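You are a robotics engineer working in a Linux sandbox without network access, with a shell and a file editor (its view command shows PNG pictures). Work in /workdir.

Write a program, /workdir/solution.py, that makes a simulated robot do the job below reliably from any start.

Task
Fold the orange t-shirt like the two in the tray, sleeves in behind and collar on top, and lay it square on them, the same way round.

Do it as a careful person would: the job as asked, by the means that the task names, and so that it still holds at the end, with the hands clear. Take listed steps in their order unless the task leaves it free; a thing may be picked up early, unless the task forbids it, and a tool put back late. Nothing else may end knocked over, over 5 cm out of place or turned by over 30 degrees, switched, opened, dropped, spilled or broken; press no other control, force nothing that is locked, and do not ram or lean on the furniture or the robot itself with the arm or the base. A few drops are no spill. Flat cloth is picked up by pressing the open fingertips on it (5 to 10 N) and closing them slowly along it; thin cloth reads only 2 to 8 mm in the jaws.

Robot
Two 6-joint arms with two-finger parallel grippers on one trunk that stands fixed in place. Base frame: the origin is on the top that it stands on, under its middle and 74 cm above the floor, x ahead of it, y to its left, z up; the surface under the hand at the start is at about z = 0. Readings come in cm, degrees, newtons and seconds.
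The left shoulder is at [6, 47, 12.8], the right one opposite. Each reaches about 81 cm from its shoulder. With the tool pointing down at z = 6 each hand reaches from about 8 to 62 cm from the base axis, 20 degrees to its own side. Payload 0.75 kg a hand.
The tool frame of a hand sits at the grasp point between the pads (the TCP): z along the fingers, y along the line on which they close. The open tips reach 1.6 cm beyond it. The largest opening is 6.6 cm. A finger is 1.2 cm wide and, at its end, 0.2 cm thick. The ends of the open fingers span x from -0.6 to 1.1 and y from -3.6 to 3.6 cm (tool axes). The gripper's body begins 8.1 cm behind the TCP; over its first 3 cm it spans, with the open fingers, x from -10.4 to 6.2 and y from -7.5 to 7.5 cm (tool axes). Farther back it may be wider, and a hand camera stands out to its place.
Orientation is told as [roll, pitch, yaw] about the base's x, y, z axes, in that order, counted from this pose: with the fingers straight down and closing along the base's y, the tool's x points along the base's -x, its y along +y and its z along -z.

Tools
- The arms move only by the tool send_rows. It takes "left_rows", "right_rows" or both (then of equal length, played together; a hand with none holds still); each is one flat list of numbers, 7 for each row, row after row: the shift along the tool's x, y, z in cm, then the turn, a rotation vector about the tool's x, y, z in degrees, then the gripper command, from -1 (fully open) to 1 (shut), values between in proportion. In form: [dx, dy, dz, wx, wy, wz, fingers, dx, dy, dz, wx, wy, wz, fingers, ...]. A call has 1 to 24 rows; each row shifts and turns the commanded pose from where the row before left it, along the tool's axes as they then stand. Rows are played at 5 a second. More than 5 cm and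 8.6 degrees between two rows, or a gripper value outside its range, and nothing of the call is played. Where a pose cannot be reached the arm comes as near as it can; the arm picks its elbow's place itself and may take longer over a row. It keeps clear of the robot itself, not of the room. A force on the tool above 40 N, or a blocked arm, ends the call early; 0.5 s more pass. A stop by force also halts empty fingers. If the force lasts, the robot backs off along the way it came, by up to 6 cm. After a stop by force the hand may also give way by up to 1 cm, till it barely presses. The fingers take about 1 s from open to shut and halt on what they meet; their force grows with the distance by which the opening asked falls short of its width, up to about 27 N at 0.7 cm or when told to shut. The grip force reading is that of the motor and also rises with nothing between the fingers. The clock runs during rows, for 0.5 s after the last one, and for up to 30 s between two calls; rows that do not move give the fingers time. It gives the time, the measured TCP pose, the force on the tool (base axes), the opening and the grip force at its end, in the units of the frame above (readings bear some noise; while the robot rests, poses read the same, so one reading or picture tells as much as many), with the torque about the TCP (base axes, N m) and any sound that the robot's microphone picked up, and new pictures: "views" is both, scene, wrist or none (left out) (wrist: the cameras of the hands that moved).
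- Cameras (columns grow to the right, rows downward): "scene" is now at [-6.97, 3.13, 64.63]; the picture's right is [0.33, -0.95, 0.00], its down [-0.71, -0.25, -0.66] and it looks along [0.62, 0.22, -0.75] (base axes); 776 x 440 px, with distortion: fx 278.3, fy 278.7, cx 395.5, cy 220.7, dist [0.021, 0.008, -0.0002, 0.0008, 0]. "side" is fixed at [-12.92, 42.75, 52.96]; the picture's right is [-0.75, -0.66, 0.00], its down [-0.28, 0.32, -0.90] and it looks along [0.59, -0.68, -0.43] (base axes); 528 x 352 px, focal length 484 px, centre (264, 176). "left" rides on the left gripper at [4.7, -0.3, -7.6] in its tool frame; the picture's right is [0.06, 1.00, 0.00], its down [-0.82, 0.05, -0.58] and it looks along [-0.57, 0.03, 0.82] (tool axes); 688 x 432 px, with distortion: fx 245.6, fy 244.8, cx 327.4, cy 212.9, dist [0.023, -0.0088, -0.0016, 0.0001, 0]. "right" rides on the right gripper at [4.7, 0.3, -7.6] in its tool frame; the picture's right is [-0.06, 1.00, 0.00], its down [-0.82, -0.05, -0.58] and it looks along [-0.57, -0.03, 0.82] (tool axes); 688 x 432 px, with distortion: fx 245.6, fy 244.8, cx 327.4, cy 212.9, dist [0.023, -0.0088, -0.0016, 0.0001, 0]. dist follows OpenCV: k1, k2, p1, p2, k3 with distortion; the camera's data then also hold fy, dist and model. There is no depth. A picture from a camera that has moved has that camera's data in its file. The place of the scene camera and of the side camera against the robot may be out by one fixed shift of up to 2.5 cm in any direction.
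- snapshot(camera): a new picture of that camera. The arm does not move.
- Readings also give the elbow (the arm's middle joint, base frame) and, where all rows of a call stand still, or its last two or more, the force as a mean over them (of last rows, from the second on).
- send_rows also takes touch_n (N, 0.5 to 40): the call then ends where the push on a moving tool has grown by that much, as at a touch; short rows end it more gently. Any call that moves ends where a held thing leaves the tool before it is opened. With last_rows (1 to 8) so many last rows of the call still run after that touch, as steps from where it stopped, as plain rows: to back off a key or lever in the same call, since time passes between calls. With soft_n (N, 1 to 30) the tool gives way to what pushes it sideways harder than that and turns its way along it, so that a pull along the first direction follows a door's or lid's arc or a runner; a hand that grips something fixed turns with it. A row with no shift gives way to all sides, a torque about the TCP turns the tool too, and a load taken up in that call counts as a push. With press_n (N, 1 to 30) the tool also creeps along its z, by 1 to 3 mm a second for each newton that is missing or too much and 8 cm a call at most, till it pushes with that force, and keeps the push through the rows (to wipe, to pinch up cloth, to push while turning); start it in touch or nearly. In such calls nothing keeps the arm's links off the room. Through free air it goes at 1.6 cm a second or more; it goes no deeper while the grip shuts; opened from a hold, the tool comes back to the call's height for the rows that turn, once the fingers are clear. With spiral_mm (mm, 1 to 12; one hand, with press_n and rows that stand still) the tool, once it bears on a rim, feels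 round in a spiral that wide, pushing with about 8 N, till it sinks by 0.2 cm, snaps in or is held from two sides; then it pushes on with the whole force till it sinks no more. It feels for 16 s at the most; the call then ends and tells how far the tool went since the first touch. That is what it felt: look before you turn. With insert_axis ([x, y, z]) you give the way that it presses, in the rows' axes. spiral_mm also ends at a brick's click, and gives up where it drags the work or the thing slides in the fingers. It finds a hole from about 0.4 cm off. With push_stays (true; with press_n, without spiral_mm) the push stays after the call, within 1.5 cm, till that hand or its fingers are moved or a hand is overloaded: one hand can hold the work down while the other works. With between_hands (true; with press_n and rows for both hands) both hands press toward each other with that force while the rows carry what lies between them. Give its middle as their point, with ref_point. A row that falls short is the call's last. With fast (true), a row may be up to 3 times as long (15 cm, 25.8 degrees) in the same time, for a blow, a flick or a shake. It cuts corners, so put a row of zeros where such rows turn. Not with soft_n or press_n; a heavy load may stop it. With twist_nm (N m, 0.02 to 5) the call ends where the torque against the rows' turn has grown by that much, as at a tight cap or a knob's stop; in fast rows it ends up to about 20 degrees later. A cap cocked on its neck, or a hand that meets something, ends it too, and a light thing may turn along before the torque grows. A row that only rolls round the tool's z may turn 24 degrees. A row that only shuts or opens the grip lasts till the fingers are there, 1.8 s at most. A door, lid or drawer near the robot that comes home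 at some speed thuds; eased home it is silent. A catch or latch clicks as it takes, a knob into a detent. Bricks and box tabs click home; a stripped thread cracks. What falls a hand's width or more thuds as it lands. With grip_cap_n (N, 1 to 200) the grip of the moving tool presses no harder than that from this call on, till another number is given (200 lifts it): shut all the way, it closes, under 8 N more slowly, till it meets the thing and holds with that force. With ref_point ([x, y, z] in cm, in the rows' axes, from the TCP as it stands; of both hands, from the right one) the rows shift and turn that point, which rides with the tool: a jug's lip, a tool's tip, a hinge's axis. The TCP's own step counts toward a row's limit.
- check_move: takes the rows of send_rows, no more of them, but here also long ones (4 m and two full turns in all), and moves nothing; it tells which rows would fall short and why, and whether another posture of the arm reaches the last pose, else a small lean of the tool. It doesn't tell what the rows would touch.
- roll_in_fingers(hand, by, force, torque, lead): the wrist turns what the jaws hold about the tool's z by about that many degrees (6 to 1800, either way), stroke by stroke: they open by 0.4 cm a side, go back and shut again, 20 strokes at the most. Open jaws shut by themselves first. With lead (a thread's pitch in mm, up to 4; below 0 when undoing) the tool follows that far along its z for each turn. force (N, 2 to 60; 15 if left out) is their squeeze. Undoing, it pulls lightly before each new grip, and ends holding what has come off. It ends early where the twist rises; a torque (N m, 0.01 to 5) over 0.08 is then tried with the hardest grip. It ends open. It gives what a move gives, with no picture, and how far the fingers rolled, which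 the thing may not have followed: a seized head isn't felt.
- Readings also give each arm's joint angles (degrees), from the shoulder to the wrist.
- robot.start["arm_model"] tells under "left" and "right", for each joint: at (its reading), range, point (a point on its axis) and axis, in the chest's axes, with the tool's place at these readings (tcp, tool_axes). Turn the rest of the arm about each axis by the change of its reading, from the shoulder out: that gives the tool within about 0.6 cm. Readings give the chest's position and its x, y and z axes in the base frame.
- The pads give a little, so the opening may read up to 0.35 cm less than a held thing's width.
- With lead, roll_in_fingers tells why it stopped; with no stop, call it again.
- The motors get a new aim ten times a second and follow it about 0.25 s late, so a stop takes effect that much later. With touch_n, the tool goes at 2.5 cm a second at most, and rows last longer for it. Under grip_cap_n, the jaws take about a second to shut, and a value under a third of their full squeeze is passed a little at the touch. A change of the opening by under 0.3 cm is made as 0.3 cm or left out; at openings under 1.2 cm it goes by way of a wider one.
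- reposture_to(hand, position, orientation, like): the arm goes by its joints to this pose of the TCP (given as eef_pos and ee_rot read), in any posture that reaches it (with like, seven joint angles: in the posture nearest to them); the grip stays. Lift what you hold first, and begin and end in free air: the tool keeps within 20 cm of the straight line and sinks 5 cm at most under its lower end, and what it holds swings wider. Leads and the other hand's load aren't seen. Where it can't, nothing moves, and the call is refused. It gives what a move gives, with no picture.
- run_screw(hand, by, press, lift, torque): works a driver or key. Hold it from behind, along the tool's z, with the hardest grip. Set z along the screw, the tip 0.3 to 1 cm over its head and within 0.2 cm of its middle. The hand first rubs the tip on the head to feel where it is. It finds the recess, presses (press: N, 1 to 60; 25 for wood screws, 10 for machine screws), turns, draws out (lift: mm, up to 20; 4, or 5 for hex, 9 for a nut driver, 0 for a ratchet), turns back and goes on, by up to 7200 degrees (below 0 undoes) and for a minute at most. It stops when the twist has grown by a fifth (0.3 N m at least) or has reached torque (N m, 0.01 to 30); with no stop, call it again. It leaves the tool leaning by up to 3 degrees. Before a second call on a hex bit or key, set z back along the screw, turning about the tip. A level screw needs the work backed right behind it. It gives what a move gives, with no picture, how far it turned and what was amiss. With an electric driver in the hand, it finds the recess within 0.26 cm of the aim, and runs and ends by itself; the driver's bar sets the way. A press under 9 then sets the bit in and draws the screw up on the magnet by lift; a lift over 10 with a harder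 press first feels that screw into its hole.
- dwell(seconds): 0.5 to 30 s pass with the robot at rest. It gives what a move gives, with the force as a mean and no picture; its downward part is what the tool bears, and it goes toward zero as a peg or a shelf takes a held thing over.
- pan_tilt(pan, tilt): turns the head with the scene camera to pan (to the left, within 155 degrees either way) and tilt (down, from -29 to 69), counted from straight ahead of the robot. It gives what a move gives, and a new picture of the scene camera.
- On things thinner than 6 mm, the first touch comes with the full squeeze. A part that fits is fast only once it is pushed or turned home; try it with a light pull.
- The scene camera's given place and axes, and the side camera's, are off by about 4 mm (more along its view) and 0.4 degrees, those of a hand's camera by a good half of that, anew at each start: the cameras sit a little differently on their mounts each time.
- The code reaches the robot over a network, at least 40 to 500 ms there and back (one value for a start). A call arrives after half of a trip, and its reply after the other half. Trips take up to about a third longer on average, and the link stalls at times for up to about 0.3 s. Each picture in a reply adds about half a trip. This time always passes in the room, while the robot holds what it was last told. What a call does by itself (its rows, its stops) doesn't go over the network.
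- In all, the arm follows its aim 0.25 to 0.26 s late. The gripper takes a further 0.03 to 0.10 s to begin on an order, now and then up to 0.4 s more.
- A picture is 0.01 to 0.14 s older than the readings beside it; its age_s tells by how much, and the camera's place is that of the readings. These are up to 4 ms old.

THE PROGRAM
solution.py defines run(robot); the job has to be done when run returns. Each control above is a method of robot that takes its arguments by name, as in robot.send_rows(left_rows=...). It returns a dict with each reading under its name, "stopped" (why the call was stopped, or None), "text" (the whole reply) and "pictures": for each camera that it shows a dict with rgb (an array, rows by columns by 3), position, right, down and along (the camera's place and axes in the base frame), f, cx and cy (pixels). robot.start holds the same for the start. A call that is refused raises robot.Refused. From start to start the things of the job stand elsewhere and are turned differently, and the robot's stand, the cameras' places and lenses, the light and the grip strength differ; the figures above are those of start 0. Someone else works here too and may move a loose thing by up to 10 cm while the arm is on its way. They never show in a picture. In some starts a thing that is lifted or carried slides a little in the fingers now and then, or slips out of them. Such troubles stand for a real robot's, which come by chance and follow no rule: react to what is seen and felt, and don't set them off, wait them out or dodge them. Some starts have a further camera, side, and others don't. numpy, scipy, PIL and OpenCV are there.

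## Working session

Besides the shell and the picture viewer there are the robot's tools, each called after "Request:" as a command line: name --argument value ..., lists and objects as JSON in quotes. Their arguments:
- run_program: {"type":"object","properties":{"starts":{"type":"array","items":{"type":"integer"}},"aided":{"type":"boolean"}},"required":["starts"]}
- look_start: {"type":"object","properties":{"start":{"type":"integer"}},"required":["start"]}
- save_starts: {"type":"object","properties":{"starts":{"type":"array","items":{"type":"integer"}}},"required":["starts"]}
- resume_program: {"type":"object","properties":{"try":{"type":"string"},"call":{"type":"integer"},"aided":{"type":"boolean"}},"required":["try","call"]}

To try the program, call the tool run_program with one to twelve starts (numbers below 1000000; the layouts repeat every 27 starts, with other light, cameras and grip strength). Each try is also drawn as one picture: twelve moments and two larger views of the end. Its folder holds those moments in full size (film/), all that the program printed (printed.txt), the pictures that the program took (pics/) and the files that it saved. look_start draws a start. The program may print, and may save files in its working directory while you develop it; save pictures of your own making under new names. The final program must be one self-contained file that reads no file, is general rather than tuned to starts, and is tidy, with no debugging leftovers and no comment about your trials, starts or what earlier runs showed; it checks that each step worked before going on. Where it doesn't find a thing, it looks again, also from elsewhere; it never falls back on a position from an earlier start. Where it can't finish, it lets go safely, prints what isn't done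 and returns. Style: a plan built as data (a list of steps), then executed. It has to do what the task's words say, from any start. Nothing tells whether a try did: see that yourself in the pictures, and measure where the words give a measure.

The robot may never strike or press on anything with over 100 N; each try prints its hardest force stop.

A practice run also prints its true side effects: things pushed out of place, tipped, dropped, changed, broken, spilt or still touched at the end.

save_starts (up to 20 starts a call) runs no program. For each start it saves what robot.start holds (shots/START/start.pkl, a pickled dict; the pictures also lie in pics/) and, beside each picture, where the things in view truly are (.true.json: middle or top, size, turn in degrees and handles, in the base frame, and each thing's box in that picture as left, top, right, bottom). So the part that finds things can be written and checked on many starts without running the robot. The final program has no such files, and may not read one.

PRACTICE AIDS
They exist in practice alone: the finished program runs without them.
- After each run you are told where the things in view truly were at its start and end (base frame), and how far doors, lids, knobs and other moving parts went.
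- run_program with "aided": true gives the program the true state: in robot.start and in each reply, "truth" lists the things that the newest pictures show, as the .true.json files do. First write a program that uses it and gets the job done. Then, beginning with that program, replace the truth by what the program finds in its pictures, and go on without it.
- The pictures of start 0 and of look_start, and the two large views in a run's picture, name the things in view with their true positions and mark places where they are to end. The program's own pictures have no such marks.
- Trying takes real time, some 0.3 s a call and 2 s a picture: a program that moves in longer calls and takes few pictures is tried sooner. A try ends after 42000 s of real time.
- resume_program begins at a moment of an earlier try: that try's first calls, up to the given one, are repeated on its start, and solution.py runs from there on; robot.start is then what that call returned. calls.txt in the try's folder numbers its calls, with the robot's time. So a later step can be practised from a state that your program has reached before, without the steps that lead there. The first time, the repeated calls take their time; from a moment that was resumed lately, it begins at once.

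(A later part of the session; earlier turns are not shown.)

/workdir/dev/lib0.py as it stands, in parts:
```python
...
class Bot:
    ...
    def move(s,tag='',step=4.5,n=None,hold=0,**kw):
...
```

View /workdir/tmp/a.png

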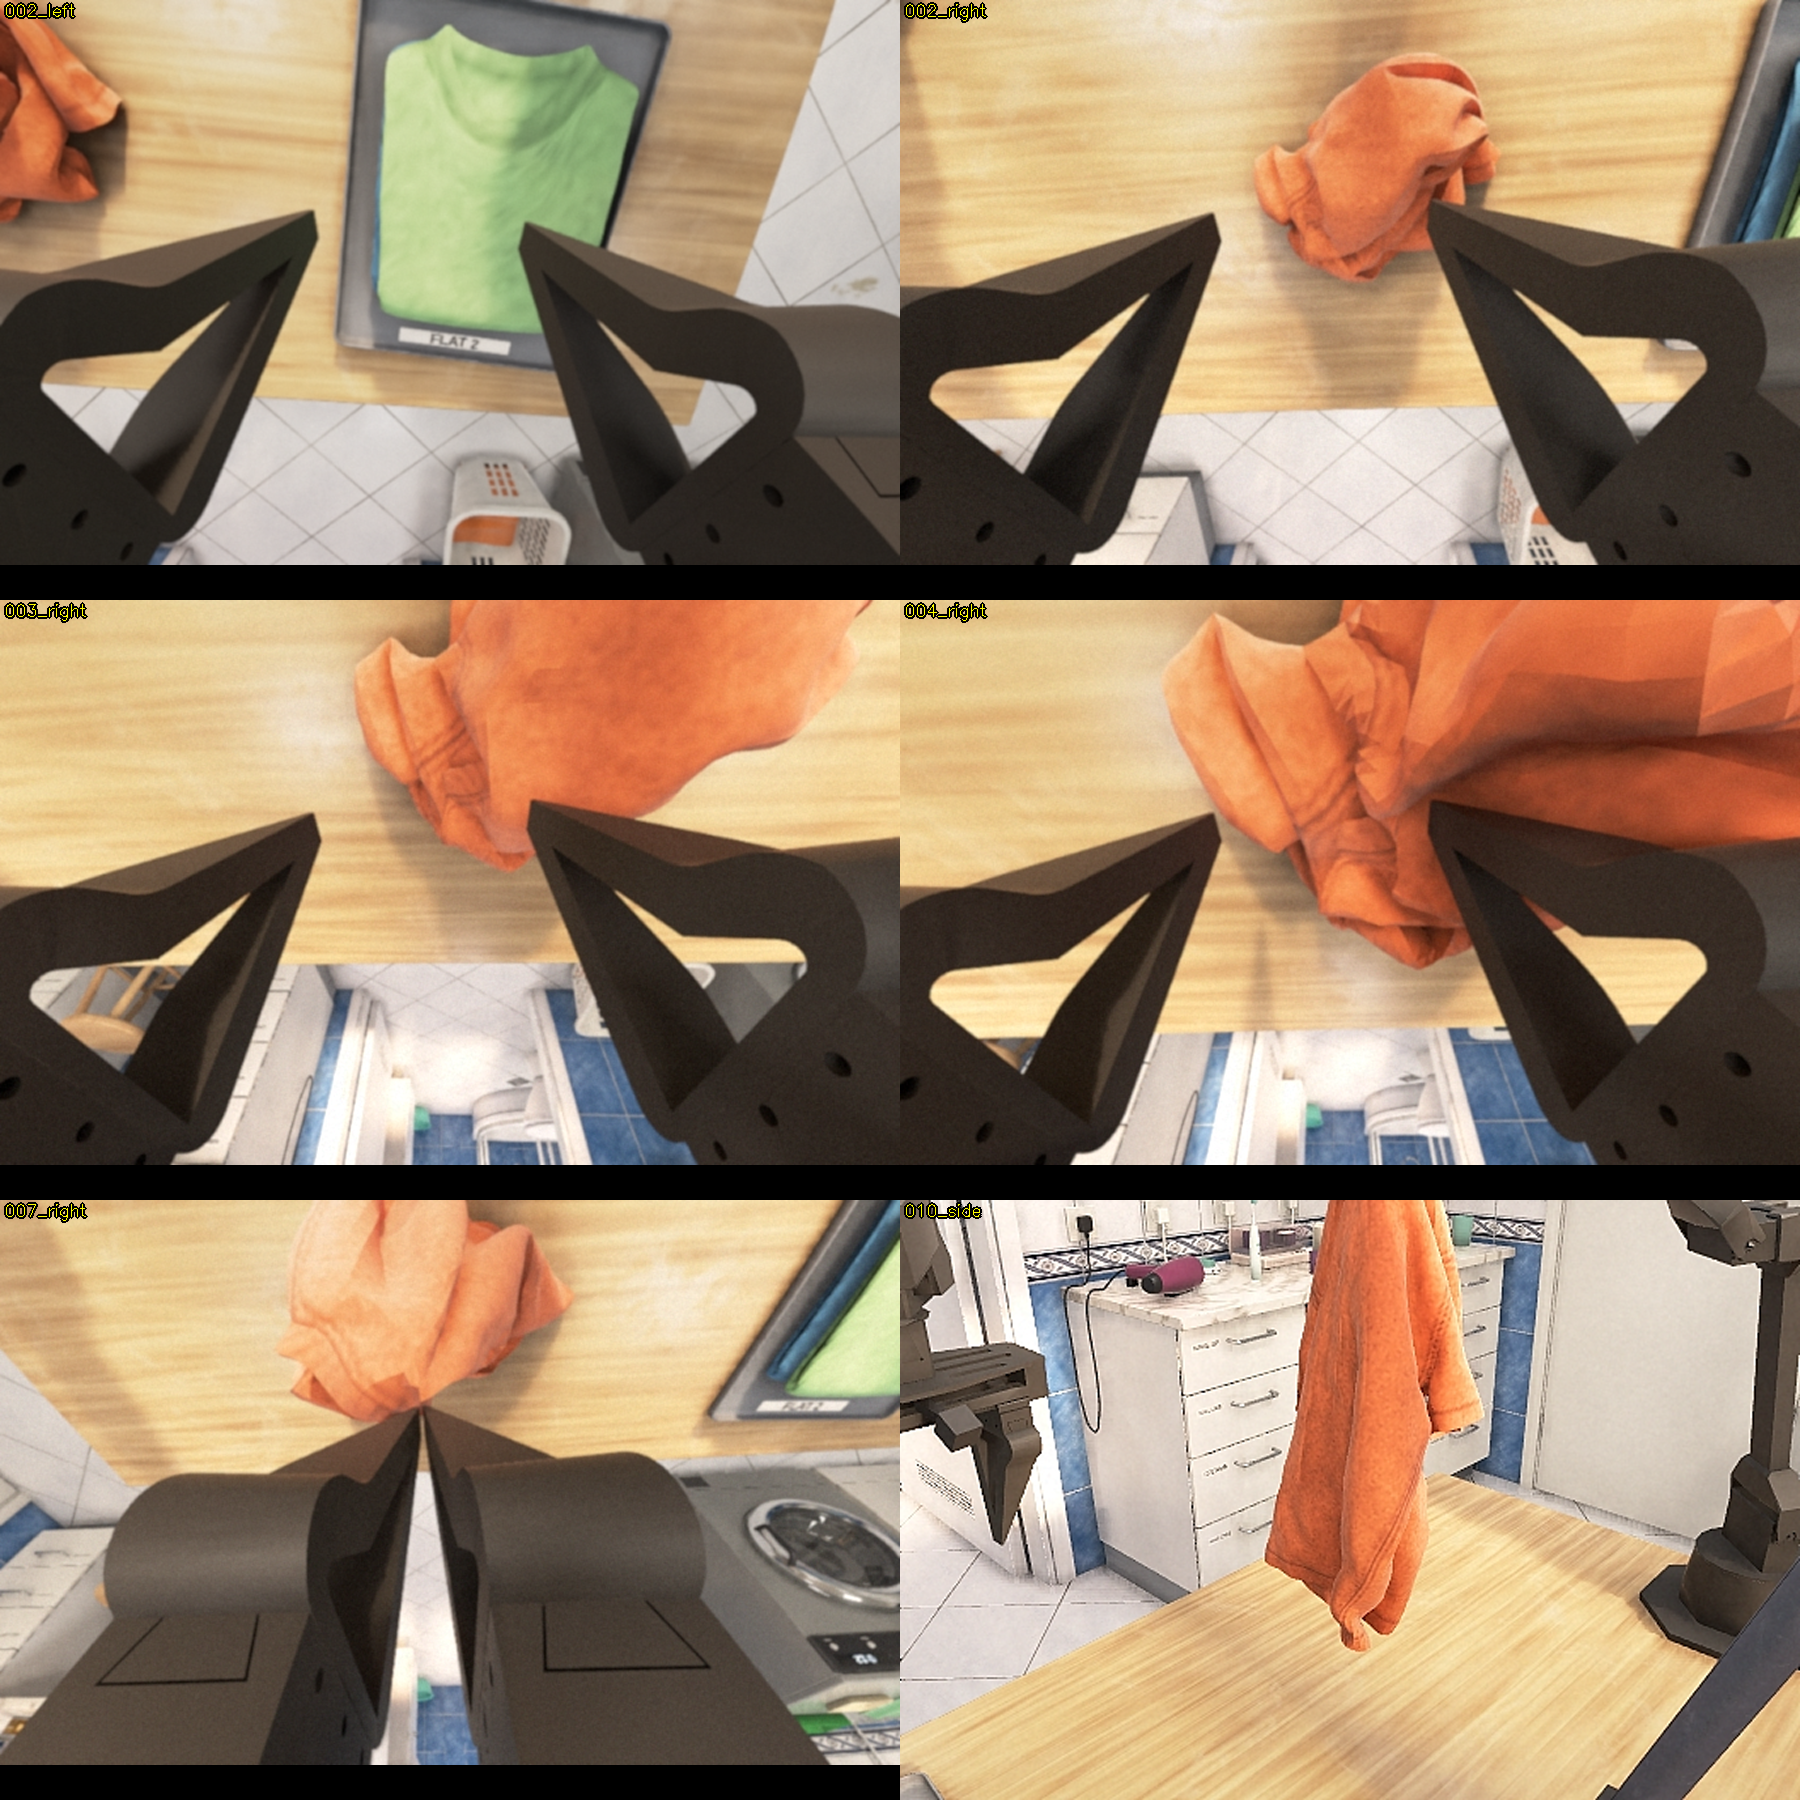

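```bash
cd /workdir; cat > dev/e2.py <<'EOF'
def run(robot):
    b=Bot(robot)
    print('T0',time.time())
    for k in range(4):
        b.move('a',right=([35,-25,15],[0,0,0]))
        b.move('b',right=([25,-15,25],[0,0,0]))
    b.move('z',right=(None,None),n=2)
    b.move('z',right=(None,None),n=2)
    b.move('a',right=([30,-28,6],[0,0,0]))
    b.move('touch',right=([30,-28,-1],[0,0,0]),touch_n=5,step=1)
    print(b.last['text'])
    b.move('z',right=(None,None),n=2)
    b.move('up',right=([30,-28,6],[0,0,0]))
    b.move('dn',right=([30,-28,2.5],[0,0,0]))
    b.move('press',right=(None,None),n=5,press_n=7)
    print(b.last['text'])
    b.move('press close',right=(None,None,1),n=5,press_n=7)
    print(b.last['text'])
    b.move('z',right=(None,None),n=2)
    b.move('up',right=([30,-28,10],[0,0,0]),views='wrist')
    b.move('open',right=(None,None,0),n=1)
    b.move('open',right=(None,None,-0.5),n=1)
    b.move('open',right=(None,None,0.5),n=1)
    t=time.time(); x=np.random.rand(1500,1500); y=x@x; print('cpu',time.time()-t)
    import os; print(os.cpu_count(), os.getcwd())
    print('T1',time.time())
EOF
cat dev/lib0.py dev/e2.py > solution.py
```

```text
(no output)
```

Request:
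run_program --starts '[0,1,4,5,6,7]'

```text
start 0: the program ran to its end; ended at 36 s after 22 calls; force stops 0; side effects: none; picture: runs/006_start0/film.png
truly, at the start (base frame, cm): orange t-shirt middle [31.6, -2.0, 3.4], its own corners (two of the hem, then the upper outer ends) [[34.9, 1.8, 0.1], [32.6, -4.4, 0.1], [31.4, -11.4, 0.1], [30.4, 5.8, 0.1]], the middle of its top edge [31.8, -5.3, 6.2], 18% lying open; folded green t-shirt middle [35.6, 38.9, 3.5], turned 86.0 degrees; folded blue t-shirt middle [34.6, 38.9, 1.4], turned 84.0 degrees; ironing tray middle [36.3, 38.4, 0.7], turned 85.0 degrees
truly, at the end (base frame, cm): orange t-shirt middle [31.6, -2.0, 3.4], its own corners (two of the hem, then the upper outer ends) [[34.9, 1.8, 0.1], [32.6, -4.4, 0.1], [31.4, -11.4, 0.1], [30.4, 5.8, 0.1]], the middle of its top edge [31.8, -5.3, 6.2], 18% lying open; folded green t-shirt middle [35.6, 38.9, 3.5], turned 86.0 degrees; folded blue t-shirt middle [34.6, 38.9, 1.4], turned 84.0 degrees; ironing tray middle [36.3, 38.4, 0.7], turned 85.0 degrees
_pos: [33.16, 12.62, 24.27]
left_ee_rot: [0.6, 0.3, 0.0]
left_wrist_force: [-2.7, 3.5, -2.4]
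left_mean force: [-2.6, 3.22, -3.23]
left_torque: [-0.22, -0.08, -0.03]
left_gripper_width: 6.6
left_grasp_force: 0.1
left_joint angles: [51.8, 16.9, 0.0, 64.6, -0.1, 99.3, 51.6]
left_elbow: [14.89, 35.71, 39.81]
right_eef_pos: [29.98, -27.73, 1.6]
right_ee_rot: [0.8, -0.3, 0.4]
right_wrist_force: [-2.1, 2.0, 9.4]
right_mean force: [-0.97, 3.44, 9.41]
right_torque: [0.15, -0.02, -0.04]
right_gripper_width: 0.0
right_grasp_force: 21.0
right_joint angles: [38.5, 5.2, 0.0, 128.0, 0.7, 46.1, 37.5]
right_elbow: [12.81, -41.59, 42.09]
right joints allow a turn about the tool's z of: [130.0, -210.0]
chest position: [-0.01, -0.01, 12.81]
chest axes: [[1.0, 0.0, 0.0001], [0.0, 1.0, -0.0001], [-0.0001, 0.0001, 1.0]]
head pan, tilt: [19.1, 48.6]
[z] t=30.1 wall=20.9 stop=None
    left [33.16, 12.62, 24.27] [0.6, 0.3, 0.0] cmd [33.14 12.59 24.27] F [-2.3, 2.9, -3.2] w 6.6 0.1 [51.8, 16.9, 0.0, 64.6, -0.1, 99.3, 51.6]
    right [29.98, -27.73, 1.6] [0.8, -0.3, 0.4] cmd [ 30.  -28.    2.5] F [-2.2, 3.1, 10.2] w 0.0 20.6 [38.5, 5.2, 0.0, 128.0, 0.7, 46.1, 37.5]
[up] t=31.4 wall=22.3 stop=None
    left [33.16, 12.62, 24.27] [0.6, 0.3, 0.0] cmd [33.14 12.59 24.27] F [-2.7, 3.7, -2.8] w 6.6 0.0 [51.8, 16.9, 0.0, 64.6, -0.1, 99.3, 51.6]
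    right [29.6, -28.23, 7.66] [-1.0, 1.7, 0.4] cmd [ 30. -28.  10.] F [0.2, 0.9, -5.0] w 0.0 20.9 [38.3, -1.7, 0.0, 122.5, 0.4, 61.2, 37.7]
[open] t=33.0 wall=23.4 stop=None
    left [33.16, 12.62, 24.27] [0.6, 0.3, 0.0] cmd [33.14 12.59 24.27] F [-3.1, 3.2, -2.8] w 6.6 0.0 [51.8, 16.9, 0.0, 64.6, -0.1, 99.3, 51.6]
    right [29.64, -28.29, 7.91] [-1.0, 1.5, 0.3] cmd [ 30. -28.  10.] F [0.2, 0.4, -5.2] w 3.29 0.1 [38.3, -2.1, 0.0, 122.4, 0.1, 61.6, 37.8]
[open] t=34.6 wall=24.5 stop=None
    left [33.16, 12.62, 24.27] [0.6, 0.3, 0.0] cmd [33.14 12.59 24.27] F [-2.9, 3.3, -3.4] w 6.6 0.0 [51.8, 16.9, 0.0, 64.6, -0.1, 99.3, 51.6]
    right [29.7, -28.35, 7.91] [-1.1, 1.3, 0.3] cmd [ 30. -28.  10.] F [1.8, 0.7, 0.9] w 4.9 0.1 [38.3, -2.1, 0.0, 122.4, -0.1, 61.5, 37.9]
[open] t=36.1 wall=25.4 stop=None
    left [33.16, 12.62, 24.27] [0.6, 0.3, 0.0] cmd [33.14 12.59 24.27] F [-3.0, 2.5, -2.9] w 6.6 0.0 [51.8, 16.9, 0.0, 64.6, -0.1, 99.3, 51.6]
    right [29.66, -28.3, 7.91] [-0.9, 1.4, 0.3] cmd [ 30. -28.  10.] F [-1.1, 0.1, -0.3] w 1.61 0.0 [38.3, -2.1, 0.0, 122.4, 0.2, 61.5, 37.8]
cpu 0.10850358009338379
2 /workdir/runs/006_start0
T1 1798984824.1756585

start 1: the program ran to its end; ended at 30 s after 22 calls; force stops 0; side effects: none; picture: runs/006_start1/film.png
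truly, at the start (base frame, cm): orange t-shirt middle [26.5, -2.3, 3.4], its own corners (two of the hem, then the upper outer ends) [[27.7, 2.6, 0.1], [28.3, -4.1, 0.1], [30.4, -10.9, 0.1], [21.9, 4.2, 0.1]], the middle of its top edge [28.0, -5.2, 6.2], 18% lying open; folded green t-shirt middle [33.9, 35.4, 3.5], turned 93.0 degrees; folded blue t-shirt middle [32.7, 34.4, 1.4], turned 90.0 degrees; ironing tray middle [34.6, 35.0, 0.7], turned 92.0 degrees
truly, at the end (base frame, cm): orange t-shirt middle [26.5, -2.3, 3.4], its own corners (two of the hem, then the upper outer ends) [[27.7, 2.6, 0.1], [28.3, -4.1, 0.1], [30.4, -10.9, 0.1], [21.9, 4.2, 0.1]], the middle of its top edge [28.0, -5.2, 6.2], 18% lying open; folded green t-shirt middle [33.9, 35.4, 3.5], turned 93.0 degrees; folded blue t-shirt middle [32.7, 34.4, 1.4], turned 90.0 degrees; ironing tray middle [34.6, 35.0, 0.7], turned 92.0 degrees
_eef_pos: [34.77, 6.82, 24.16]
left_ee_rot: [0.6, 0.5, 0.0]
left_wrist_force: [4.7, -7.9, 5.5]
left_mean force: [4.79, -6.73, 5.12]
left_torque: [0.22, 0.09, 0.0]
left_gripper_width: 6.59
left_grasp_force: 0.1
left_joint angles: [54.3, 32.5, 0.0, 39.6, 0.2, 108.7, 54.3]
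left_elbow: [18.3, 29.79, 34.9]
right_eef_pos: [29.92, -28.51, 1.58]
right_ee_rot: [-0.5, 0.3, -0.3]
right_wrist_force: [-0.7, -2.5, 9.2]
right_mean force: [-1.42, -2.8, 9.26]
right_torque: [-0.2, 0.16, 0.03]
right_gripper_width: 0.0
right_grasp_force: 24.0
right_joint angles: [37.8, 5.1, 0.0, 128.2, -0.2, 47.3, 38.2]
right_elbow: [12.79, -41.71, 42.11]
right joints allow a turn about the tool's z of: [130.0, -210.0]
chest position: [-0.0, -0.0, 12.79]
chest axes: [[1.0, 0.0, 0.0001], [0.0, 1.0, -0.0001], [-0.0001, 0.0001, 1.0]]
head pan, tilt: [9.1, 64.0]
[z] t=25.3 wall=18.6 stop=None
    left [34.77, 6.82, 24.16] [0.6, 0.5, 0.0] cmd [34.8   6.87 24.16] F [4.9, -7.7, 5.7] w 6.59 0.1 [54.3, 32.5, 0.0, 39.6, 0.2, 108.7, 54.3]
    right [29.92, -28.51, 1.58] [-0.4, 0.3, -0.3] cmd [ 30.  -28.    2.5] F [0.1, -2.6, 9.1] w 0.0 23.2 [37.8, 5.1, 0.0, 128.2, -0.2, 47.3, 38.2]
[up] t=26.2 wall=19.9 stop=None
    left [34.77, 6.82, 24.16] [0.6, 0.5, 0.0] cmd [34.8   6.87 24.16] F [5.1, -7.3, 4.8] w 6.59 0.0 [54.3, 32.5, 0.0, 39.6, 0.2, 108.7, 54.3]
    right [29.42, -28.55, 7.68] [-1.3, 1.6, -0.2] cmd [ 30. -28.  10.] F [1.3, 1.1, -4.8] w 0.0 23.3 [38.2, -2.3, 0.0, 123.0, 0.0, 61.3, 38.4]
[open] t=27.5 wall=20.6 stop=None
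    left [34.77, 6.82, 24.16] [0.6, 0.5, 0.0] cmd [34.8   6.87 24.16] F [4.1, -6.1, 4.8] w 6.59 0.0 [54.3, 32.5, 0.0, 39.6, 0.2, 108.7, 54.3]
    right [29.38, -28.47, 7.87] [-1.3, 1.6, -0.2] cmd [ 30. -28.  10.] F [0.0, 1.0, -4.9] w 3.29 0.1 [38.4, -2.4, 0.0, 122.8, 0.0, 61.8, 38.6]
[open] t=28.6 wall=21.3 stop=None
    left [34.77, 6.82, 24.16] [0.6, 0.5, 0.0] cmd [34.8   6.87 24.16] F [4.4, -6.5, 5.9] w 6.59 0.0 [54.3, 32.5, 0.0, 39.6, 0.2, 108.7, 54.3]
    right [29.38, -28.47, 7.89] [-1.3, 1.6, -0.2] cmd [ 30. -28.  10.] F [1.5, 0.7, -4.2] w 4.88 0.0 [38.4, -2.4, 0.0, 122.8, 0.0, 61.8, 38.6]
[open] t=29.8 wall=22.0 stop=None
    left [34.77, 6.82, 24.15] [0.6, 0.5, 0.0] cmd [34.8   6.87 24.16] F [5.4, -6.9, 4.8] w 6.59 0.1 [54.3, 32.5, 0.0, 39.6, 0.2, 108.7, 54.3]
    right [29.39, -28.47, 7.9] [-1.3, 1.6, -0.2] cmd [ 30. -28.  10.] F [2.5, 1.0, -4.8] w 1.59 0.0 [38.4, -2.4, 0.0, 122.8, -0.1, 61.8, 38.6]
cpu 0.11344122886657715
2 /workdir/runs/006_start1
T1 1798984820.5307157

start 4: the program ran to its end; ended at 31 s after 22 calls; force stops 0; side effects: none; picture: runs/006_start4/film.png
truly, at the start (base frame, cm): orange t-shirt middle [32.2, 1.9, 3.4], its own corners (two of the hem, then the upper outer ends) [[34.0, 6.6, 0.1], [33.9, -0.1, 0.1], [35.1, -7.1, 0.1], [28.4, 8.9, 0.1]], the middle of its top edge [33.4, -1.2, 6.2], 18% lying open; folded green t-shirt middle [33.0, 36.9, 3.5], turned 100.0 degrees; folded blue t-shirt middle [31.9, 35.8, 1.4], turned 98.0 degrees; ironing tray middle [33.7, 36.6, 0.7], turned 99.0 degrees
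truly, at the end (base frame, cm): orange t-shirt middle [32.2, 1.9, 3.4], its own corners (two of the hem, then the upper outer ends) [[34.0, 6.6, 0.1], [33.9, -0.1, 0.1], [35.1, -7.1, 0.1], [28.4, 8.9, 0.1]], the middle of its top edge [33.4, -1.2, 6.2], 18% lying open; folded green t-shirt middle [33.0, 36.9, 3.5], turned 100.0 degrees; folded blue t-shirt middle [31.9, 35.8, 1.4], turned 98.0 degrees; ironing tray middle [33.7, 36.6, 0.7], turned 99.0 degrees
_eef_pos: [27.64, 8.95, 28.78]
left_ee_rot: [0.6, 0.3, 0.0]
left_wrist_force: [-2.1, 1.5, -3.1]
left_mean force: [-1.48, 2.23, -2.61]
left_torque: [-0.15, -0.08, -0.01]
left_gripper_width: 6.6
left_grasp_force: 0.0
left_joint angles: [60.4, 19.4, 0.0, 51.8, 0.0, 109.5, 60.3]
left_elbow: [13.69, 33.4, 39.11]
right_eef_pos: [30.12, -27.56, 1.64]
right_ee_rot: [1.1, -0.8, -0.4]
right_wrist_force: [-1.0, 2.8, 9.6]
right_mean force: [-0.38, 2.49, 8.65]
right_torque: [-0.06, 0.17, -0.02]
right_gripper_width: 0.0
right_grasp_force: 23.4
right_joint angles: [38.6, 5.2, 0.0, 127.9, 0.5, 45.6, 38.7]
right_elbow: [12.8, -41.61, 42.11]
right joints allow a turn about the tool's z of: [130.0, -210.0]
chest position: [0.01, 0.0, 12.79]
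chest axes: [[1.0, 0.0, 0.0001], [0.0, 1.0, -0.0001], [-0.0001, 0.0001, 1.0]]
head pan, tilt: [1.9, 54.5]
[z] t=26.4 wall=18.8 stop=None
    left [27.64, 8.95, 28.78] [0.6, 0.3, 0.0] cmd [27.64  8.95 28.78] F [-1.8, 3.4, -2.5] w 6.6 0.0 [60.4, 19.4, 0.0, 51.8, 0.0, 109.5, 60.3]
    right [30.12, -27.56, 1.64] [1.1, -0.8, -0.4] cmd [ 30.  -28.    2.5] F [-1.1, 2.9, 8.8] w 0.0 23.2 [38.6, 5.2, 0.0, 127.9, 0.5, 45.6, 38.7]
[up] t=27.4 wall=20.1 stop=None
    left [27.64, 8.95, 28.78] [0.6, 0.3, 0.0] cmd [27.64  8.95 28.78] F [-1.3, 2.5, -2.8] w 6.6 0.1 [60.4, 19.4, 0.0, 51.8, 0.0, 109.5, 60.3]
    right [29.54, -28.17, 7.43] [-0.7, 1.4, -0.4] cmd [ 30. -28.  10.] F [0.2, 0.6, -5.5] w 0.0 23.5 [38.5, -1.7, 0.0, 123.0, 0.4, 60.3, 38.6]
[open] t=28.8 wall=20.9 stop=None
    left [27.64, 8.95, 28.78] [0.6, 0.3, 0.0] cmd [27.64  8.95 28.78] F [-1.8, 3.2, -2.2] w 6.6 0.0 [60.4, 19.4, 0.0, 51.8, 0.0, 109.5, 60.3]
    right [29.65, -28.2, 7.66] [-1.0, 1.2, -0.3] cmd [ 30. -28.  10.] F [-1.1, 0.0, -5.7] w 3.3 0.0 [38.5, -1.8, 0.0, 122.6, 0.0, 60.9, 38.7]
[open] t=29.8 wall=21.6 stop=None
    left [27.64, 8.95, 28.78] [0.6, 0.3, 0.0] cmd [27.64  8.95 28.78] F [-1.1, 1.6, -1.8] w 6.6 0.0 [60.4, 19.4, 0.0, 51.8, 0.0, 109.5, 60.3]
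    right [29.68, -28.21, 7.76] [-0.9, 1.1, -0.3] cmd [ 30. -28.  10.] F [4.2, 3.1, -2.8] w 4.9 0.0 [38.4, -2.0, 0.0, 122.6, 0.0, 60.9, 38.7]
[open] t=31.0 wall=22.3 stop=None
    left [27.64, 8.95, 28.78] [0.6, 0.3, 0.0] cmd [27.64  8.95 28.78] F [-2.1, 2.6, -2.7] w 6.6 0.1 [60.4, 19.4, 0.0, 51.8, 0.0, 109.5, 60.3]
    right [29.7, -28.23, 7.76] [-1.1, 0.9, -0.3] cmd [ 30. -28.  10.] F [2.3, 1.5, -2.7] w 1.6 0.0 [38.6, -2.0, 0.0, 122.6, -0.3, 60.9, 39.0]
cpu 0.12640047073364258
2 /workdir/runs/006_start4
T1 1798984818.6760633

start 5: the program ran to its end; ended at 32 s after 22 calls; force stops 0; side effects: none; picture: runs/006_start5/film.png
truly, at the start (base frame, cm): orange t-shirt middle [38.2, 10.7, 3.4], its own corners (two of the hem, then the upper outer ends) [[40.7, 15.0, 0.1], [39.6, 8.5, 0.1], [39.7, 1.3, 0.1], [35.5, 18.1, 0.1]], the middle of its top edge [38.9, 7.4, 6.2], 18% lying open; folded green t-shirt middle [39.9, 44.2, 3.5], turned 90.0 degrees; folded blue t-shirt middle [38.9, 44.3, 1.4], turned 87.0 degrees; ironing tray middle [40.6, 43.8, 0.7], turned 89.0 degrees
truly, at the end (base frame, cm): orange t-shirt middle [38.2, 10.7, 3.4], its own corners (two of the hem, then the upper outer ends) [[40.7, 15.0, 0.1], [39.6, 8.5, 0.1], [39.7, 1.3, 0.1], [35.5, 18.1, 0.1]], the middle of its top edge [38.9, 7.4, 6.2], 18% lying open; folded green t-shirt middle [39.9, 44.2, 3.5], turned 90.0 degrees; folded blue t-shirt middle [38.9, 44.3, 1.4], turned 87.0 degrees; ironing tray middle [40.6, 43.8, 0.7], turned 89.0 degrees
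_eef_pos: [30.9, 17.4, 29.29]
left_ee_rot: [0.6, 0.4, -0.1]
left_wrist_force: [-0.5, 1.0, 0.1]
left_mean force: [-0.34, 0.63, -0.68]
left_torque: [-0.03, -0.07, 0.02]
left_gripper_width: 6.59
left_grasp_force: 0.0
left_joint angles: [50.0, 7.6, 0.0, 67.8, 0.0, 105.3, 49.8]
left_elbow: [12.39, 39.41, 41.71]
right_eef_pos: [29.8, -28.66, 1.65]
right_ee_rot: [-0.7, 0.4, -0.5]
right_wrist_force: [1.0, -4.5, 7.9]
right_mean force: [0.14, -6.16, 8.38]
right_torque: [-0.25, 0.17, -0.03]
right_gripper_width: 0.0
right_grasp_force: 26.0
right_joint angles: [37.8, 4.9, 0.0, 128.4, -0.4, 47.5, 38.5]
right_elbow: [12.72, -41.8, 42.21]
right joints allow a turn about the tool's z of: [130.0, -210.0]
chest position: [0.01, -0.01, 12.81]
chest axes: [[1.0, 0.0, 0.0001], [0.0, 1.0, -0.0001], [-0.0001, 0.0001, 1.0]]
head pan, tilt: [9.6, 46.4]
[z] t=26.7 wall=18.8 stop=None
    left [30.9, 17.4, 29.29] [0.6, 0.4, -0.1] cmd [30.9  17.39 29.29] F [-0.7, 1.7, -0.4] w 6.59 0.0 [50.0, 7.6, 0.0, 67.8, 0.0, 105.3, 49.8]
    right [29.8, -28.66, 1.65] [-0.7, 0.4, -0.5] cmd [ 30.  -28.    2.5] F [0.5, -5.4, 7.4] w 0.0 25.2 [37.8, 4.9, 0.0, 128.4, -0.4, 47.5, 38.5]
[up] t=27.7 wall=20.0 stop=None
    left [30.9, 17.4, 29.29] [0.6, 0.4, -0.1] cmd [30.9  17.39 29.29] F [-0.8, 1.6, -0.7] w 6.59 0.0 [50.0, 7.6, 0.0, 67.8, 0.0, 105.3, 49.8]
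    right [29.65, -28.33, 8.25] [-1.1, 1.2, -0.3] cmd [ 30. -28.  10.] F [0.1, -0.7, -4.0] w 0.0 26.1 [38.3, -2.5, 0.0, 122.1, 0.0, 62.1, 38.6]
[open] t=29.8 wall=21.2 stop=None
    left [30.9, 17.4, 29.29] [0.6, 0.4, -0.1] cmd [30.9  17.39 29.29] F [0.1, 0.0, -0.3] w 6.59 0.0 [50.0, 7.6, 0.0, 67.8, 0.0, 105.3, 49.8]
    right [29.61, -28.29, 8.39] [-0.9, 1.3, -0.3] cmd [ 30. -28.  10.] F [-1.6, -0.5, 0.0] w 3.3 0.0 [38.3, -2.7, 0.0, 122.1, 0.1, 62.3, 38.6]
[open] t=30.8 wall=21.8 stop=None
    left [30.9, 17.4, 29.29] [0.6, 0.4, -0.1] cmd [30.9  17.39 29.29] F [0.1, 0.1, -0.1] w 6.59 0.0 [50.0, 7.6, 0.0, 67.8, 0.0, 105.3, 49.8]
    right [29.63, -28.28, 8.39] [-0.9, 1.2, -0.3] cmd [ 30. -28.  10.] F [2.0, 1.6, 0.9] w 4.9 0.1 [38.3, -2.7, 0.0, 122.1, 0.1, 62.2, 38.6]
[open] t=32.0 wall=22.8 stop=None
    left [30.9, 17.4, 29.29] [0.6, 0.4, -0.1] cmd [30.9  17.39 29.29] F [-0.9, 0.4, 0.1] w 6.59 0.1 [50.0, 7.6, 0.0, 67.8, 0.0, 105.3, 49.8]
    right [29.61, -28.25, 8.39] [-0.8, 1.3, -0.3] cmd [ 30. -28.  10.] F [-1.7, -1.2, 0.4] w 1.7 0.0 [38.3, -2.7, 0.0, 122.1, 0.2, 62.2, 38.5]
cpu 0.09970474243164062
2 /workdir/runs/006_start5
T1 1798984821.3859515

start 6: the program ran to its end; ended at 33 s after 22 calls; force stops 0; side effects: none; picture: runs/006_start6/film.png
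truly, at the start (base frame, cm): orange t-shirt middle [27.5, 0.1, 3.4], its own corners (two of the hem, then the upper outer ends) [[29.6, 4.7, 0.1], [29.1, -1.9, 0.1], [29.9, -9.0, 0.1], [24.2, 7.3, 0.1]], the middle of its top edge [28.6, -3.0, 6.2], 18% lying open; folded green t-shirt middle [36.2, 35.8, 3.5], turned 83.0 degrees; folded blue t-shirt middle [35.2, 36.0, 1.4], turned 81.0 degrees; ironing tray middle [36.8, 35.3, 0.7], turned 82.0 degrees
truly, at the end (base frame, cm): orange t-shirt middle [27.5, 0.1, 3.4], its own corners (two of the hem, then the upper outer ends) [[29.6, 4.7, 0.1], [29.1, -1.9, 0.1], [29.9, -9.0, 0.1], [24.2, 7.3, 0.1]], the middle of its top edge [28.6, -3.0, 6.2], 18% lying open; folded green t-shirt middle [36.2, 35.8, 3.5], turned 83.0 degrees; folded blue t-shirt middle [35.2, 36.0, 1.4], turned 81.0 degrees; ironing tray middle [36.8, 35.3, 0.7], turned 82.0 degrees
: 26.3
left_eef_pos: [28.47, 5.76, 26.86]
left_ee_rot: [0.8, 0.4, 0.0]
left_wrist_force: [-2.6, 4.6, -4.2]
left_mean force: [-2.69, 4.9, -4.3]
left_torque: [-0.21, -0.11, -0.02]
left_gripper_width: 6.59
left_grasp_force: 0.1
left_joint angles: [61.4, 27.3, 0.0, 43.1, 0.0, 110.6, 61.3]
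left_elbow: [15.09, 30.3, 36.7]
right_eef_pos: [29.86, -28.31, 1.57]
right_ee_rot: [-0.3, 0.2, 0.1]
right_wrist_force: [-1.0, -3.3, 6.8]
right_mean force: [-1.36, -3.43, 7.8]
right_torque: [-0.21, 0.1, -0.01]
right_gripper_width: 0.0
right_grasp_force: 23.7
right_joint angles: [38.1, 5.1, 0.0, 128.3, -0.1, 47.0, 38.1]
right_elbow: [12.82, -41.7, 42.19]
right joints allow a turn about the tool's z of: [130.0, -210.0]
chest position: [0.01, -0.01, 12.8]
chest axes: [[1.0, 0.0, 0.0], [0.0, 1.0, 0.0], [0.0, 0.0, 1.0]]
head pan, tilt: [2.5, 58.2]
[z] t=27.4 wall=19.2 stop=None
    left [28.47, 5.76, 26.86] [0.8, 0.4, 0.0] cmd [28.49  5.73 26.86] F [-3.1, 5.5, -4.4] w 6.59 0.1 [61.4, 27.3, 0.0, 43.1, 0.0, 110.6, 61.3]
    right [29.86, -28.31, 1.57] [-0.3, 0.2, 0.1] cmd [ 30.  -28.    2.5] F [-2.7, -3.7, 6.8] w 0.0 24.5 [38.1, 5.1, 0.0, 128.3, -0.1, 47.0, 38.1]
[up] t=28.4 wall=20.5 stop=None
    left [28.47, 5.76, 26.86] [0.8, 0.4, 0.0] cmd [28.49  5.73 26.86] F [-2.9, 3.6, -4.7] w 6.59 0.0 [61.4, 27.3, 0.0, 43.1, 0.0, 110.6, 61.3]
    right [29.58, -28.44, 7.77] [-1.1, 1.5, 0.0] cmd [ 30. -28.  10.] F [0.8, -1.2, -4.4] w 0.0 24.5 [38.1, -2.1, 0.0, 122.7, 0.1, 61.3, 38.0]
[open] t=30.0 wall=21.4 stop=None
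    left [28.47, 5.76, 26.86] [0.8, 0.4, 0.0] cmd [28.49  5.73 26.86] F [-2.9, 4.5, -3.7] w 6.59 0.1 [61.4, 27.3, 0.0, 43.1, 0.0, 110.6, 61.3]
    right [29.52, -28.37, 7.99] [-1.3, 1.3, 0.0] cmd [ 30. -28.  10.] F [0.7, 0.6, -3.4] w 3.3 0.1 [38.5, -2.3, 0.0, 122.5, -0.2, 61.8, 38.5]
[open] t=31.1 wall=22.0 stop=None
    left [28.47, 5.76, 26.86] [0.8, 0.4, 0.0] cmd [28.49  5.73 26.86] F [-2.2, 4.7, -3.9] w 6.59 0.1 [61.4, 27.3, 0.0, 43.1, 0.0, 110.6, 61.3]
    right [29.49, -28.33, 7.99] [-1.2, 1.5, 0.1] cmd [ 30. -28.  10.] F [0.6, 0.8, -3.6] w 4.9 0.1 [38.4, -2.4, 0.0, 122.5, 0.0, 61.7, 38.3]
[open] t=32.4 wall=22.8 stop=None
    left [28.47, 5.76, 26.86] [0.8, 0.4, 0.0] cmd [28.49  5.73 26.86] F [-3.6, 5.7, -3.6] w 6.59 0.0 [61.4, 27.3, 0.0, 43.1, 0.0, 110.6, 61.3]
    right [29.5, -28.33, 8.03] [-1.2, 1.5, 0.1] cmd [ 30. -28.  10.] F [-0.5, -1.2, -4.6] w 1.6 0.1 [38.4, -2.3, 0.0, 122.4, 0.0, 61.9, 38.3]
cpu 0.10041546821594238
2 /workdir/runs/006_start6
T1 1798984820.741743

start 7: the program ran to its end; ended at 31 s after 22 calls; force stops 0; side effects: none; picture: runs/006_start7/film.png
truly, at the start (base frame, cm): orange t-shirt middle [31.3, 2.3, 3.4], its own corners (two of the hem, then the upper outer ends) [[33.1, 7.0, 0.1], [33.0, 0.4, 0.1], [34.3, -6.6, 0.1], [27.5, 9.3, 0.1]], the middle of its top edge [32.6, -0.8, 6.2], 18% lying open; folded green t-shirt middle [36.1, 44.7, 3.5], turned 100.0 degrees; folded blue t-shirt middle [35.0, 43.5, 1.4], turned 97.0 degrees; ironing tray middle [36.8, 44.4, 0.7], turned 98.0 degrees
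truly, at the end (base frame, cm): orange t-shirt middle [31.3, 2.3, 3.4], its own corners (two of the hem, then the upper outer ends) [[33.1, 7.0, 0.1], [33.0, 0.4, 0.1], [34.3, -6.6, 0.1], [27.5, 9.3, 0.1]], the middle of its top edge [32.6, -0.8, 6.2], 18% lying open; folded green t-shirt middle [36.1, 44.7, 3.5], turned 100.0 degrees; folded blue t-shirt middle [35.0, 43.5, 1.4], turned 97.0 degrees; ironing tray middle [36.8, 44.4, 0.7], turned 98.0 degrees
 46.6, 38.5]
time_s: 25.8
left_eef_pos: [34.66, 23.55, 24.31]
left_ee_rot: [0.6, 0.4, 0.0]
left_wrist_force: [0.8, -0.7, 0.2]
left_mean force: [0.83, -0.42, 1.2]
left_torque: [0.02, 0.1, 0.0]
left_gripper_width: 6.6
left_grasp_force: 0.1
left_joint angles: [39.4, 2.7, 0.0, 83.9, -0.1, 94.1, 39.3]
left_elbow: [11.7, 42.31, 42.5]
right_eef_pos: [30.03, -27.88, 1.53]
right_ee_rot: [0.1, -0.1, -0.1]
right_wrist_force: [1.1, 1.1, 3.0]
right_mean force: [-0.46, -3.92, 7.46]
right_torque: [-0.21, 0.14, 0.03]
right_gripper_width: 0.0
right_grasp_force: 22.3
right_joint angles: [38.5, 5.5, 0.0, 127.8, 0.1, 46.6, 38.5]
right_elbow: [12.89, -41.5, 42.1]
right joints allow a turn about the tool's z of: [130.0, -210.0]
chest position: [-0.02, 0.0, 12.79]
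chest axes: [[1.0, 0.0, 0.0], [0.0, 1.0, 0.0], [0.0, 0.0, 1.0]]
head pan, tilt: [-2.7, 56.2]
[z] t=26.9 wall=19.0 stop=None
    left [34.66, 23.55, 24.31] [0.6, 0.4, 0.0] cmd [34.63 23.53 24.31] F [0.7, 0.4, 1.1] w 6.6 0.1 [39.4, 2.7, 0.0, 83.9, -0.1, 94.1, 39.3]
    right [30.04, -27.88, 1.53] [0.2, -0.1, -0.1] cmd [ 30.  -28.    2.5] F [0.3, 0.6, 2.1] w 0.0 21.9 [38.5, 5.5, 0.0, 127.8, 0.1, 46.5, 38.4]
[up] t=27.9 wall=20.2 stop=None
    left [34.66, 23.55, 24.31] [0.6, 0.4, 0.0] cmd [34.63 23.53 24.31] F [1.0, -0.6, 0.9] w 6.6 0.1 [39.4, 2.7, 0.0, 83.9, -0.1, 94.1, 39.3]
    right [29.57, -28.16, 7.97] [-0.7, 1.0, 0.0] cmd [ 30. -28.  10.] F [-0.4, -0.1, -4.9] w 0.0 22.4 [38.6, -2.4, 0.0, 122.6, 0.1, 61.1, 38.4]
[open] t=29.2 wall=21.0 stop=None
    left [34.66, 23.55, 24.31] [0.6, 0.4, 0.0] cmd [34.63 23.53 24.31] F [0.8, -1.1, 0.7] w 6.6 0.0 [39.4, 2.7, 0.0, 83.9, -0.1, 94.1, 39.3]
    right [29.55, -28.17, 8.16] [-0.8, 1.2, 0.0] cmd [ 30. -28.  10.] F [0.6, -1.0, -5.9] w 3.3 0.0 [38.6, -2.5, 0.0, 122.4, 0.2, 61.6, 38.4]
[open] t=30.2 wall=21.6 stop=None
    left [34.66, 23.55, 24.31] [0.6, 0.4, 0.0] cmd [34.63 23.53 24.31] F [-0.7, -0.6, 1.7] w 6.6 0.1 [39.4, 2.7, 0.0, 83.9, -0.1, 94.1, 39.3]
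    right [29.6, -28.21, 8.17] [-0.7, 1.2, 0.5] cmd [ 30. -28.  10.] F [-1.4, 0.7, -6.0] w 4.9 0.1 [38.4, -2.5, 0.0, 122.3, 0.2, 61.7, 37.7]
[open] t=31.4 wall=22.4 stop=None
    left [34.66, 23.55, 24.31] [0.6, 0.4, 0.0] cmd [34.63 23.53 24.31] F [0.6, 0.0, 0.2] w 6.6 0.2 [39.4, 2.7, 0.0, 83.9, -0.1, 94.1, 39.3]
    right [29.6, -28.18, 8.19] [-0.7, 1.2, 0.5] cmd [ 30. -28.  10.] F [-1.4, -0.3, -5.3] w 1.6 0.0 [38.4, -2.5, 0.0, 122.3, 0.3, 61.7, 37.7]
cpu 0.09930133819580078
2 /workdir/runs/006_start7
T1 1798984821.1908665
```

```bash
cd /workdir; grep -A2 '^\[' runs/006_start0/printed.txt | grep -v '^    left' | grep -v '^--' | cut -c1-130 | paste - - | head -20; grep -i -E 'touch|press|stop' runs/006_start0/printed.txt | grep -v '^\['
```

```text
[a] t=1.3 wall=0.9 stop=None	    right [35.03, -24.49, 14.57] [-0.4, 1.0, 0.0] cmd [ 35. -25.  15.] F [7.3, 4.9, 1.5] w 6.6 0.0 [37.6, 4.2, 0.0, 100.8, 0.3, 76
[b] t=3.0 wall=2.0 stop=None	    right [24.97, -15.26, 24.79] [0.1, 0.1, -0.2] cmd [ 25. -15.  25.] F [-2.9, -5.2, -4.3] w 6.6 0.0 [59.0, 2.1, 0.0, 83.6, 0.2, 
[a] t=4.7 wall=3.1 stop=None	    right [34.78, -24.88, 15.64] [0.7, -0.4, 0.0] cmd [ 35. -25.  15.] F [0.3, -0.1, 3.7] w 6.6 0.1 [37.4, 1.8, 0.0, 101.7, 0.3, 7
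[b] t=6.4 wall=4.2 stop=None	    right [24.95, -15.34, 24.92] [0.3, 0.0, -0.2] cmd [ 25. -15.  25.] F [-2.9, -6.3, -4.7] w 6.6 0.0 [59.0, 1.8, 0.0, 83.8, 0.2, 
[a] t=8.0 wall=5.6 stop=None	    right [34.68, -24.83, 15.67] [0.7, -0.4, 0.0] cmd [ 35. -25.  15.] F [0.8, 1.2, 2.7] w 6.6 0.0 [37.5, 1.7, 0.0, 101.7, 0.3, 75
[b] t=9.7 wall=6.7 stop=None	    right [24.64, -15.11, 25.17] [0.5, -0.1, -0.1] cmd [ 25. -15.  25.] F [-3.5, -6.2, -4.7] w 6.6 0.0 [59.6, 1.8, 0.0, 83.3, 0.2,
[a] t=11.3 wall=7.9 stop=None	    right [34.83, -24.79, 15.69] [0.7, -0.4, 0.0] cmd [ 35. -25.  15.] F [0.0, 0.6, 2.5] w 6.6 0.0 [37.5, 1.9, 0.0, 101.5, 0.3, 76
[b] t=13.0 wall=9.0 stop=None	    right [24.97, -15.17, 24.89] [0.5, -0.1, -0.2] cmd [ 25. -15.  25.] F [-4.2, -6.2, -4.5] w 6.6 0.0 [59.1, 2.0, 0.0, 83.6, 0.2,
[z] t=14.2 wall=9.9 stop=None	    right [24.92, -15.1, 24.99] [0.5, -0.1, -0.1] cmd [ 25. -15.  25.] F [-2.7, -7.3, -4.4] w 6.6 0.0 [59.3, 2.0, 0.0, 83.3, 0.2, 
[z] t=15.4 wall=10.6 stop=None	    right [24.92, -15.1, 24.99] [0.5, -0.1, -0.1] cmd [ 25. -15.  25.] F [-4.4, -6.4, -4.8] w 6.6 0.0 [59.3, 2.0, 0.0, 83.3, 0.2, 
[a] t=17.5 wall=11.9 stop=None	    right [30.08, -27.77, 6.51] [0.8, -0.5, 0.0] cmd [ 30. -28.   6.] F [0.1, 0.4, 3.1] w 6.6 0.0 [38.4, -1.0, 0.0, 124.2, 0.4, 56
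[touch] t=20.8 wall=14.0 stop=stopped in row 6 (right hand): the force on the tool changed by as much as was asked; the commanded 	    right [30.27, -27.77, 1.61] [0.8, -0.6, -0.4] cmd [ 30. -28.  -1.] F [1.2, -0.5, 2.5] w 6.6 0.2 [38.2, 5.4, 0.0, 127.7, 0.4, 4
[z] t=22.1 wall=15.1 stop=None	    right [30.26, -27.77, 1.61] [0.8, -0.6, -0.5] cmd [ 30.27 -27.77   1.61] F [3.8, 2.2, 2.7] w 6.6 0.0 [38.2, 5.4, 0.0, 127.7, 0
[up] t=23.1 wall=15.8 stop=None	    right [29.55, -28.32, 5.1] [-1.1, 1.6, 0.1] cmd [ 30. -28.   6.] F [-0.1, -0.6, -5.3] w 6.6 0.0 [38.3, 1.0, 0.0, 125.1, 0.2, 5
[dn] t=24.2 wall=16.5 stop=None	    right [29.89, -28.06, 2.97] [0.0, 0.1, 0.3] cmd [ 30.  -28.    2.5] F [0.2, 2.3, 3.9] w 6.6 0.1 [38.3, 3.4, 0.0, 127.1, 0.1, 4
[press] t=26.0 wall=17.7 stop=None	    right [29.9, -28.06, 1.66] [0.1, 0.0, 0.6] cmd [ 30.  -28.    2.5] F [-1.2, -1.2, 16.5] w 6.54 0.1 [38.3, 5.1, 0.0, 128.0, 0.1
[press close] t=28.9 wall=20.1 stop=None	    right [29.98, -27.73, 1.6] [0.8, -0.3, 0.4] cmd [ 30.  -28.    2.5] F [-2.1, 2.0, 9.4] w 0.0 21.0 [38.5, 5.2, 0.0, 128.0, 0.7,
[z] t=30.1 wall=20.9 stop=None	    right [29.98, -27.73, 1.6] [0.8, -0.3, 0.4] cmd [ 30.  -28.    2.5] F [-2.2, 3.1, 10.2] w 0.0 20.6 [38.5, 5.2, 0.0, 128.0, 0.7
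[up] t=31.4 wall=22.3 stop=None	    right [29.6, -28.23, 7.66] [-1.0, 1.7, 0.4] cmd [ 30. -28.  10.] F [0.2, 0.9, -5.0] w 0.0 20.9 [38.3, -1.7, 0.0, 122.5, 0.4, 6
[open] t=33.0 wall=23.4 stop=None	    right [29.64, -28.29, 7.91] [-1.0, 1.5, 0.3] cmd [ 30. -28.  10.] F [0.2, 0.4, -5.2] w 3.29 0.1 [38.3, -2.1, 0.0, 122.4, 0.1, 
stopped in row 6 (right hand): the force on the tool changed by as much as was asked; the commanded pose now lies on the row's line, as far along as the tool got
stopped in row 6 (right hand): the force on the tool changed by as much as was asked; the commanded pose now lies on the row's line, as far along as the tool got
```

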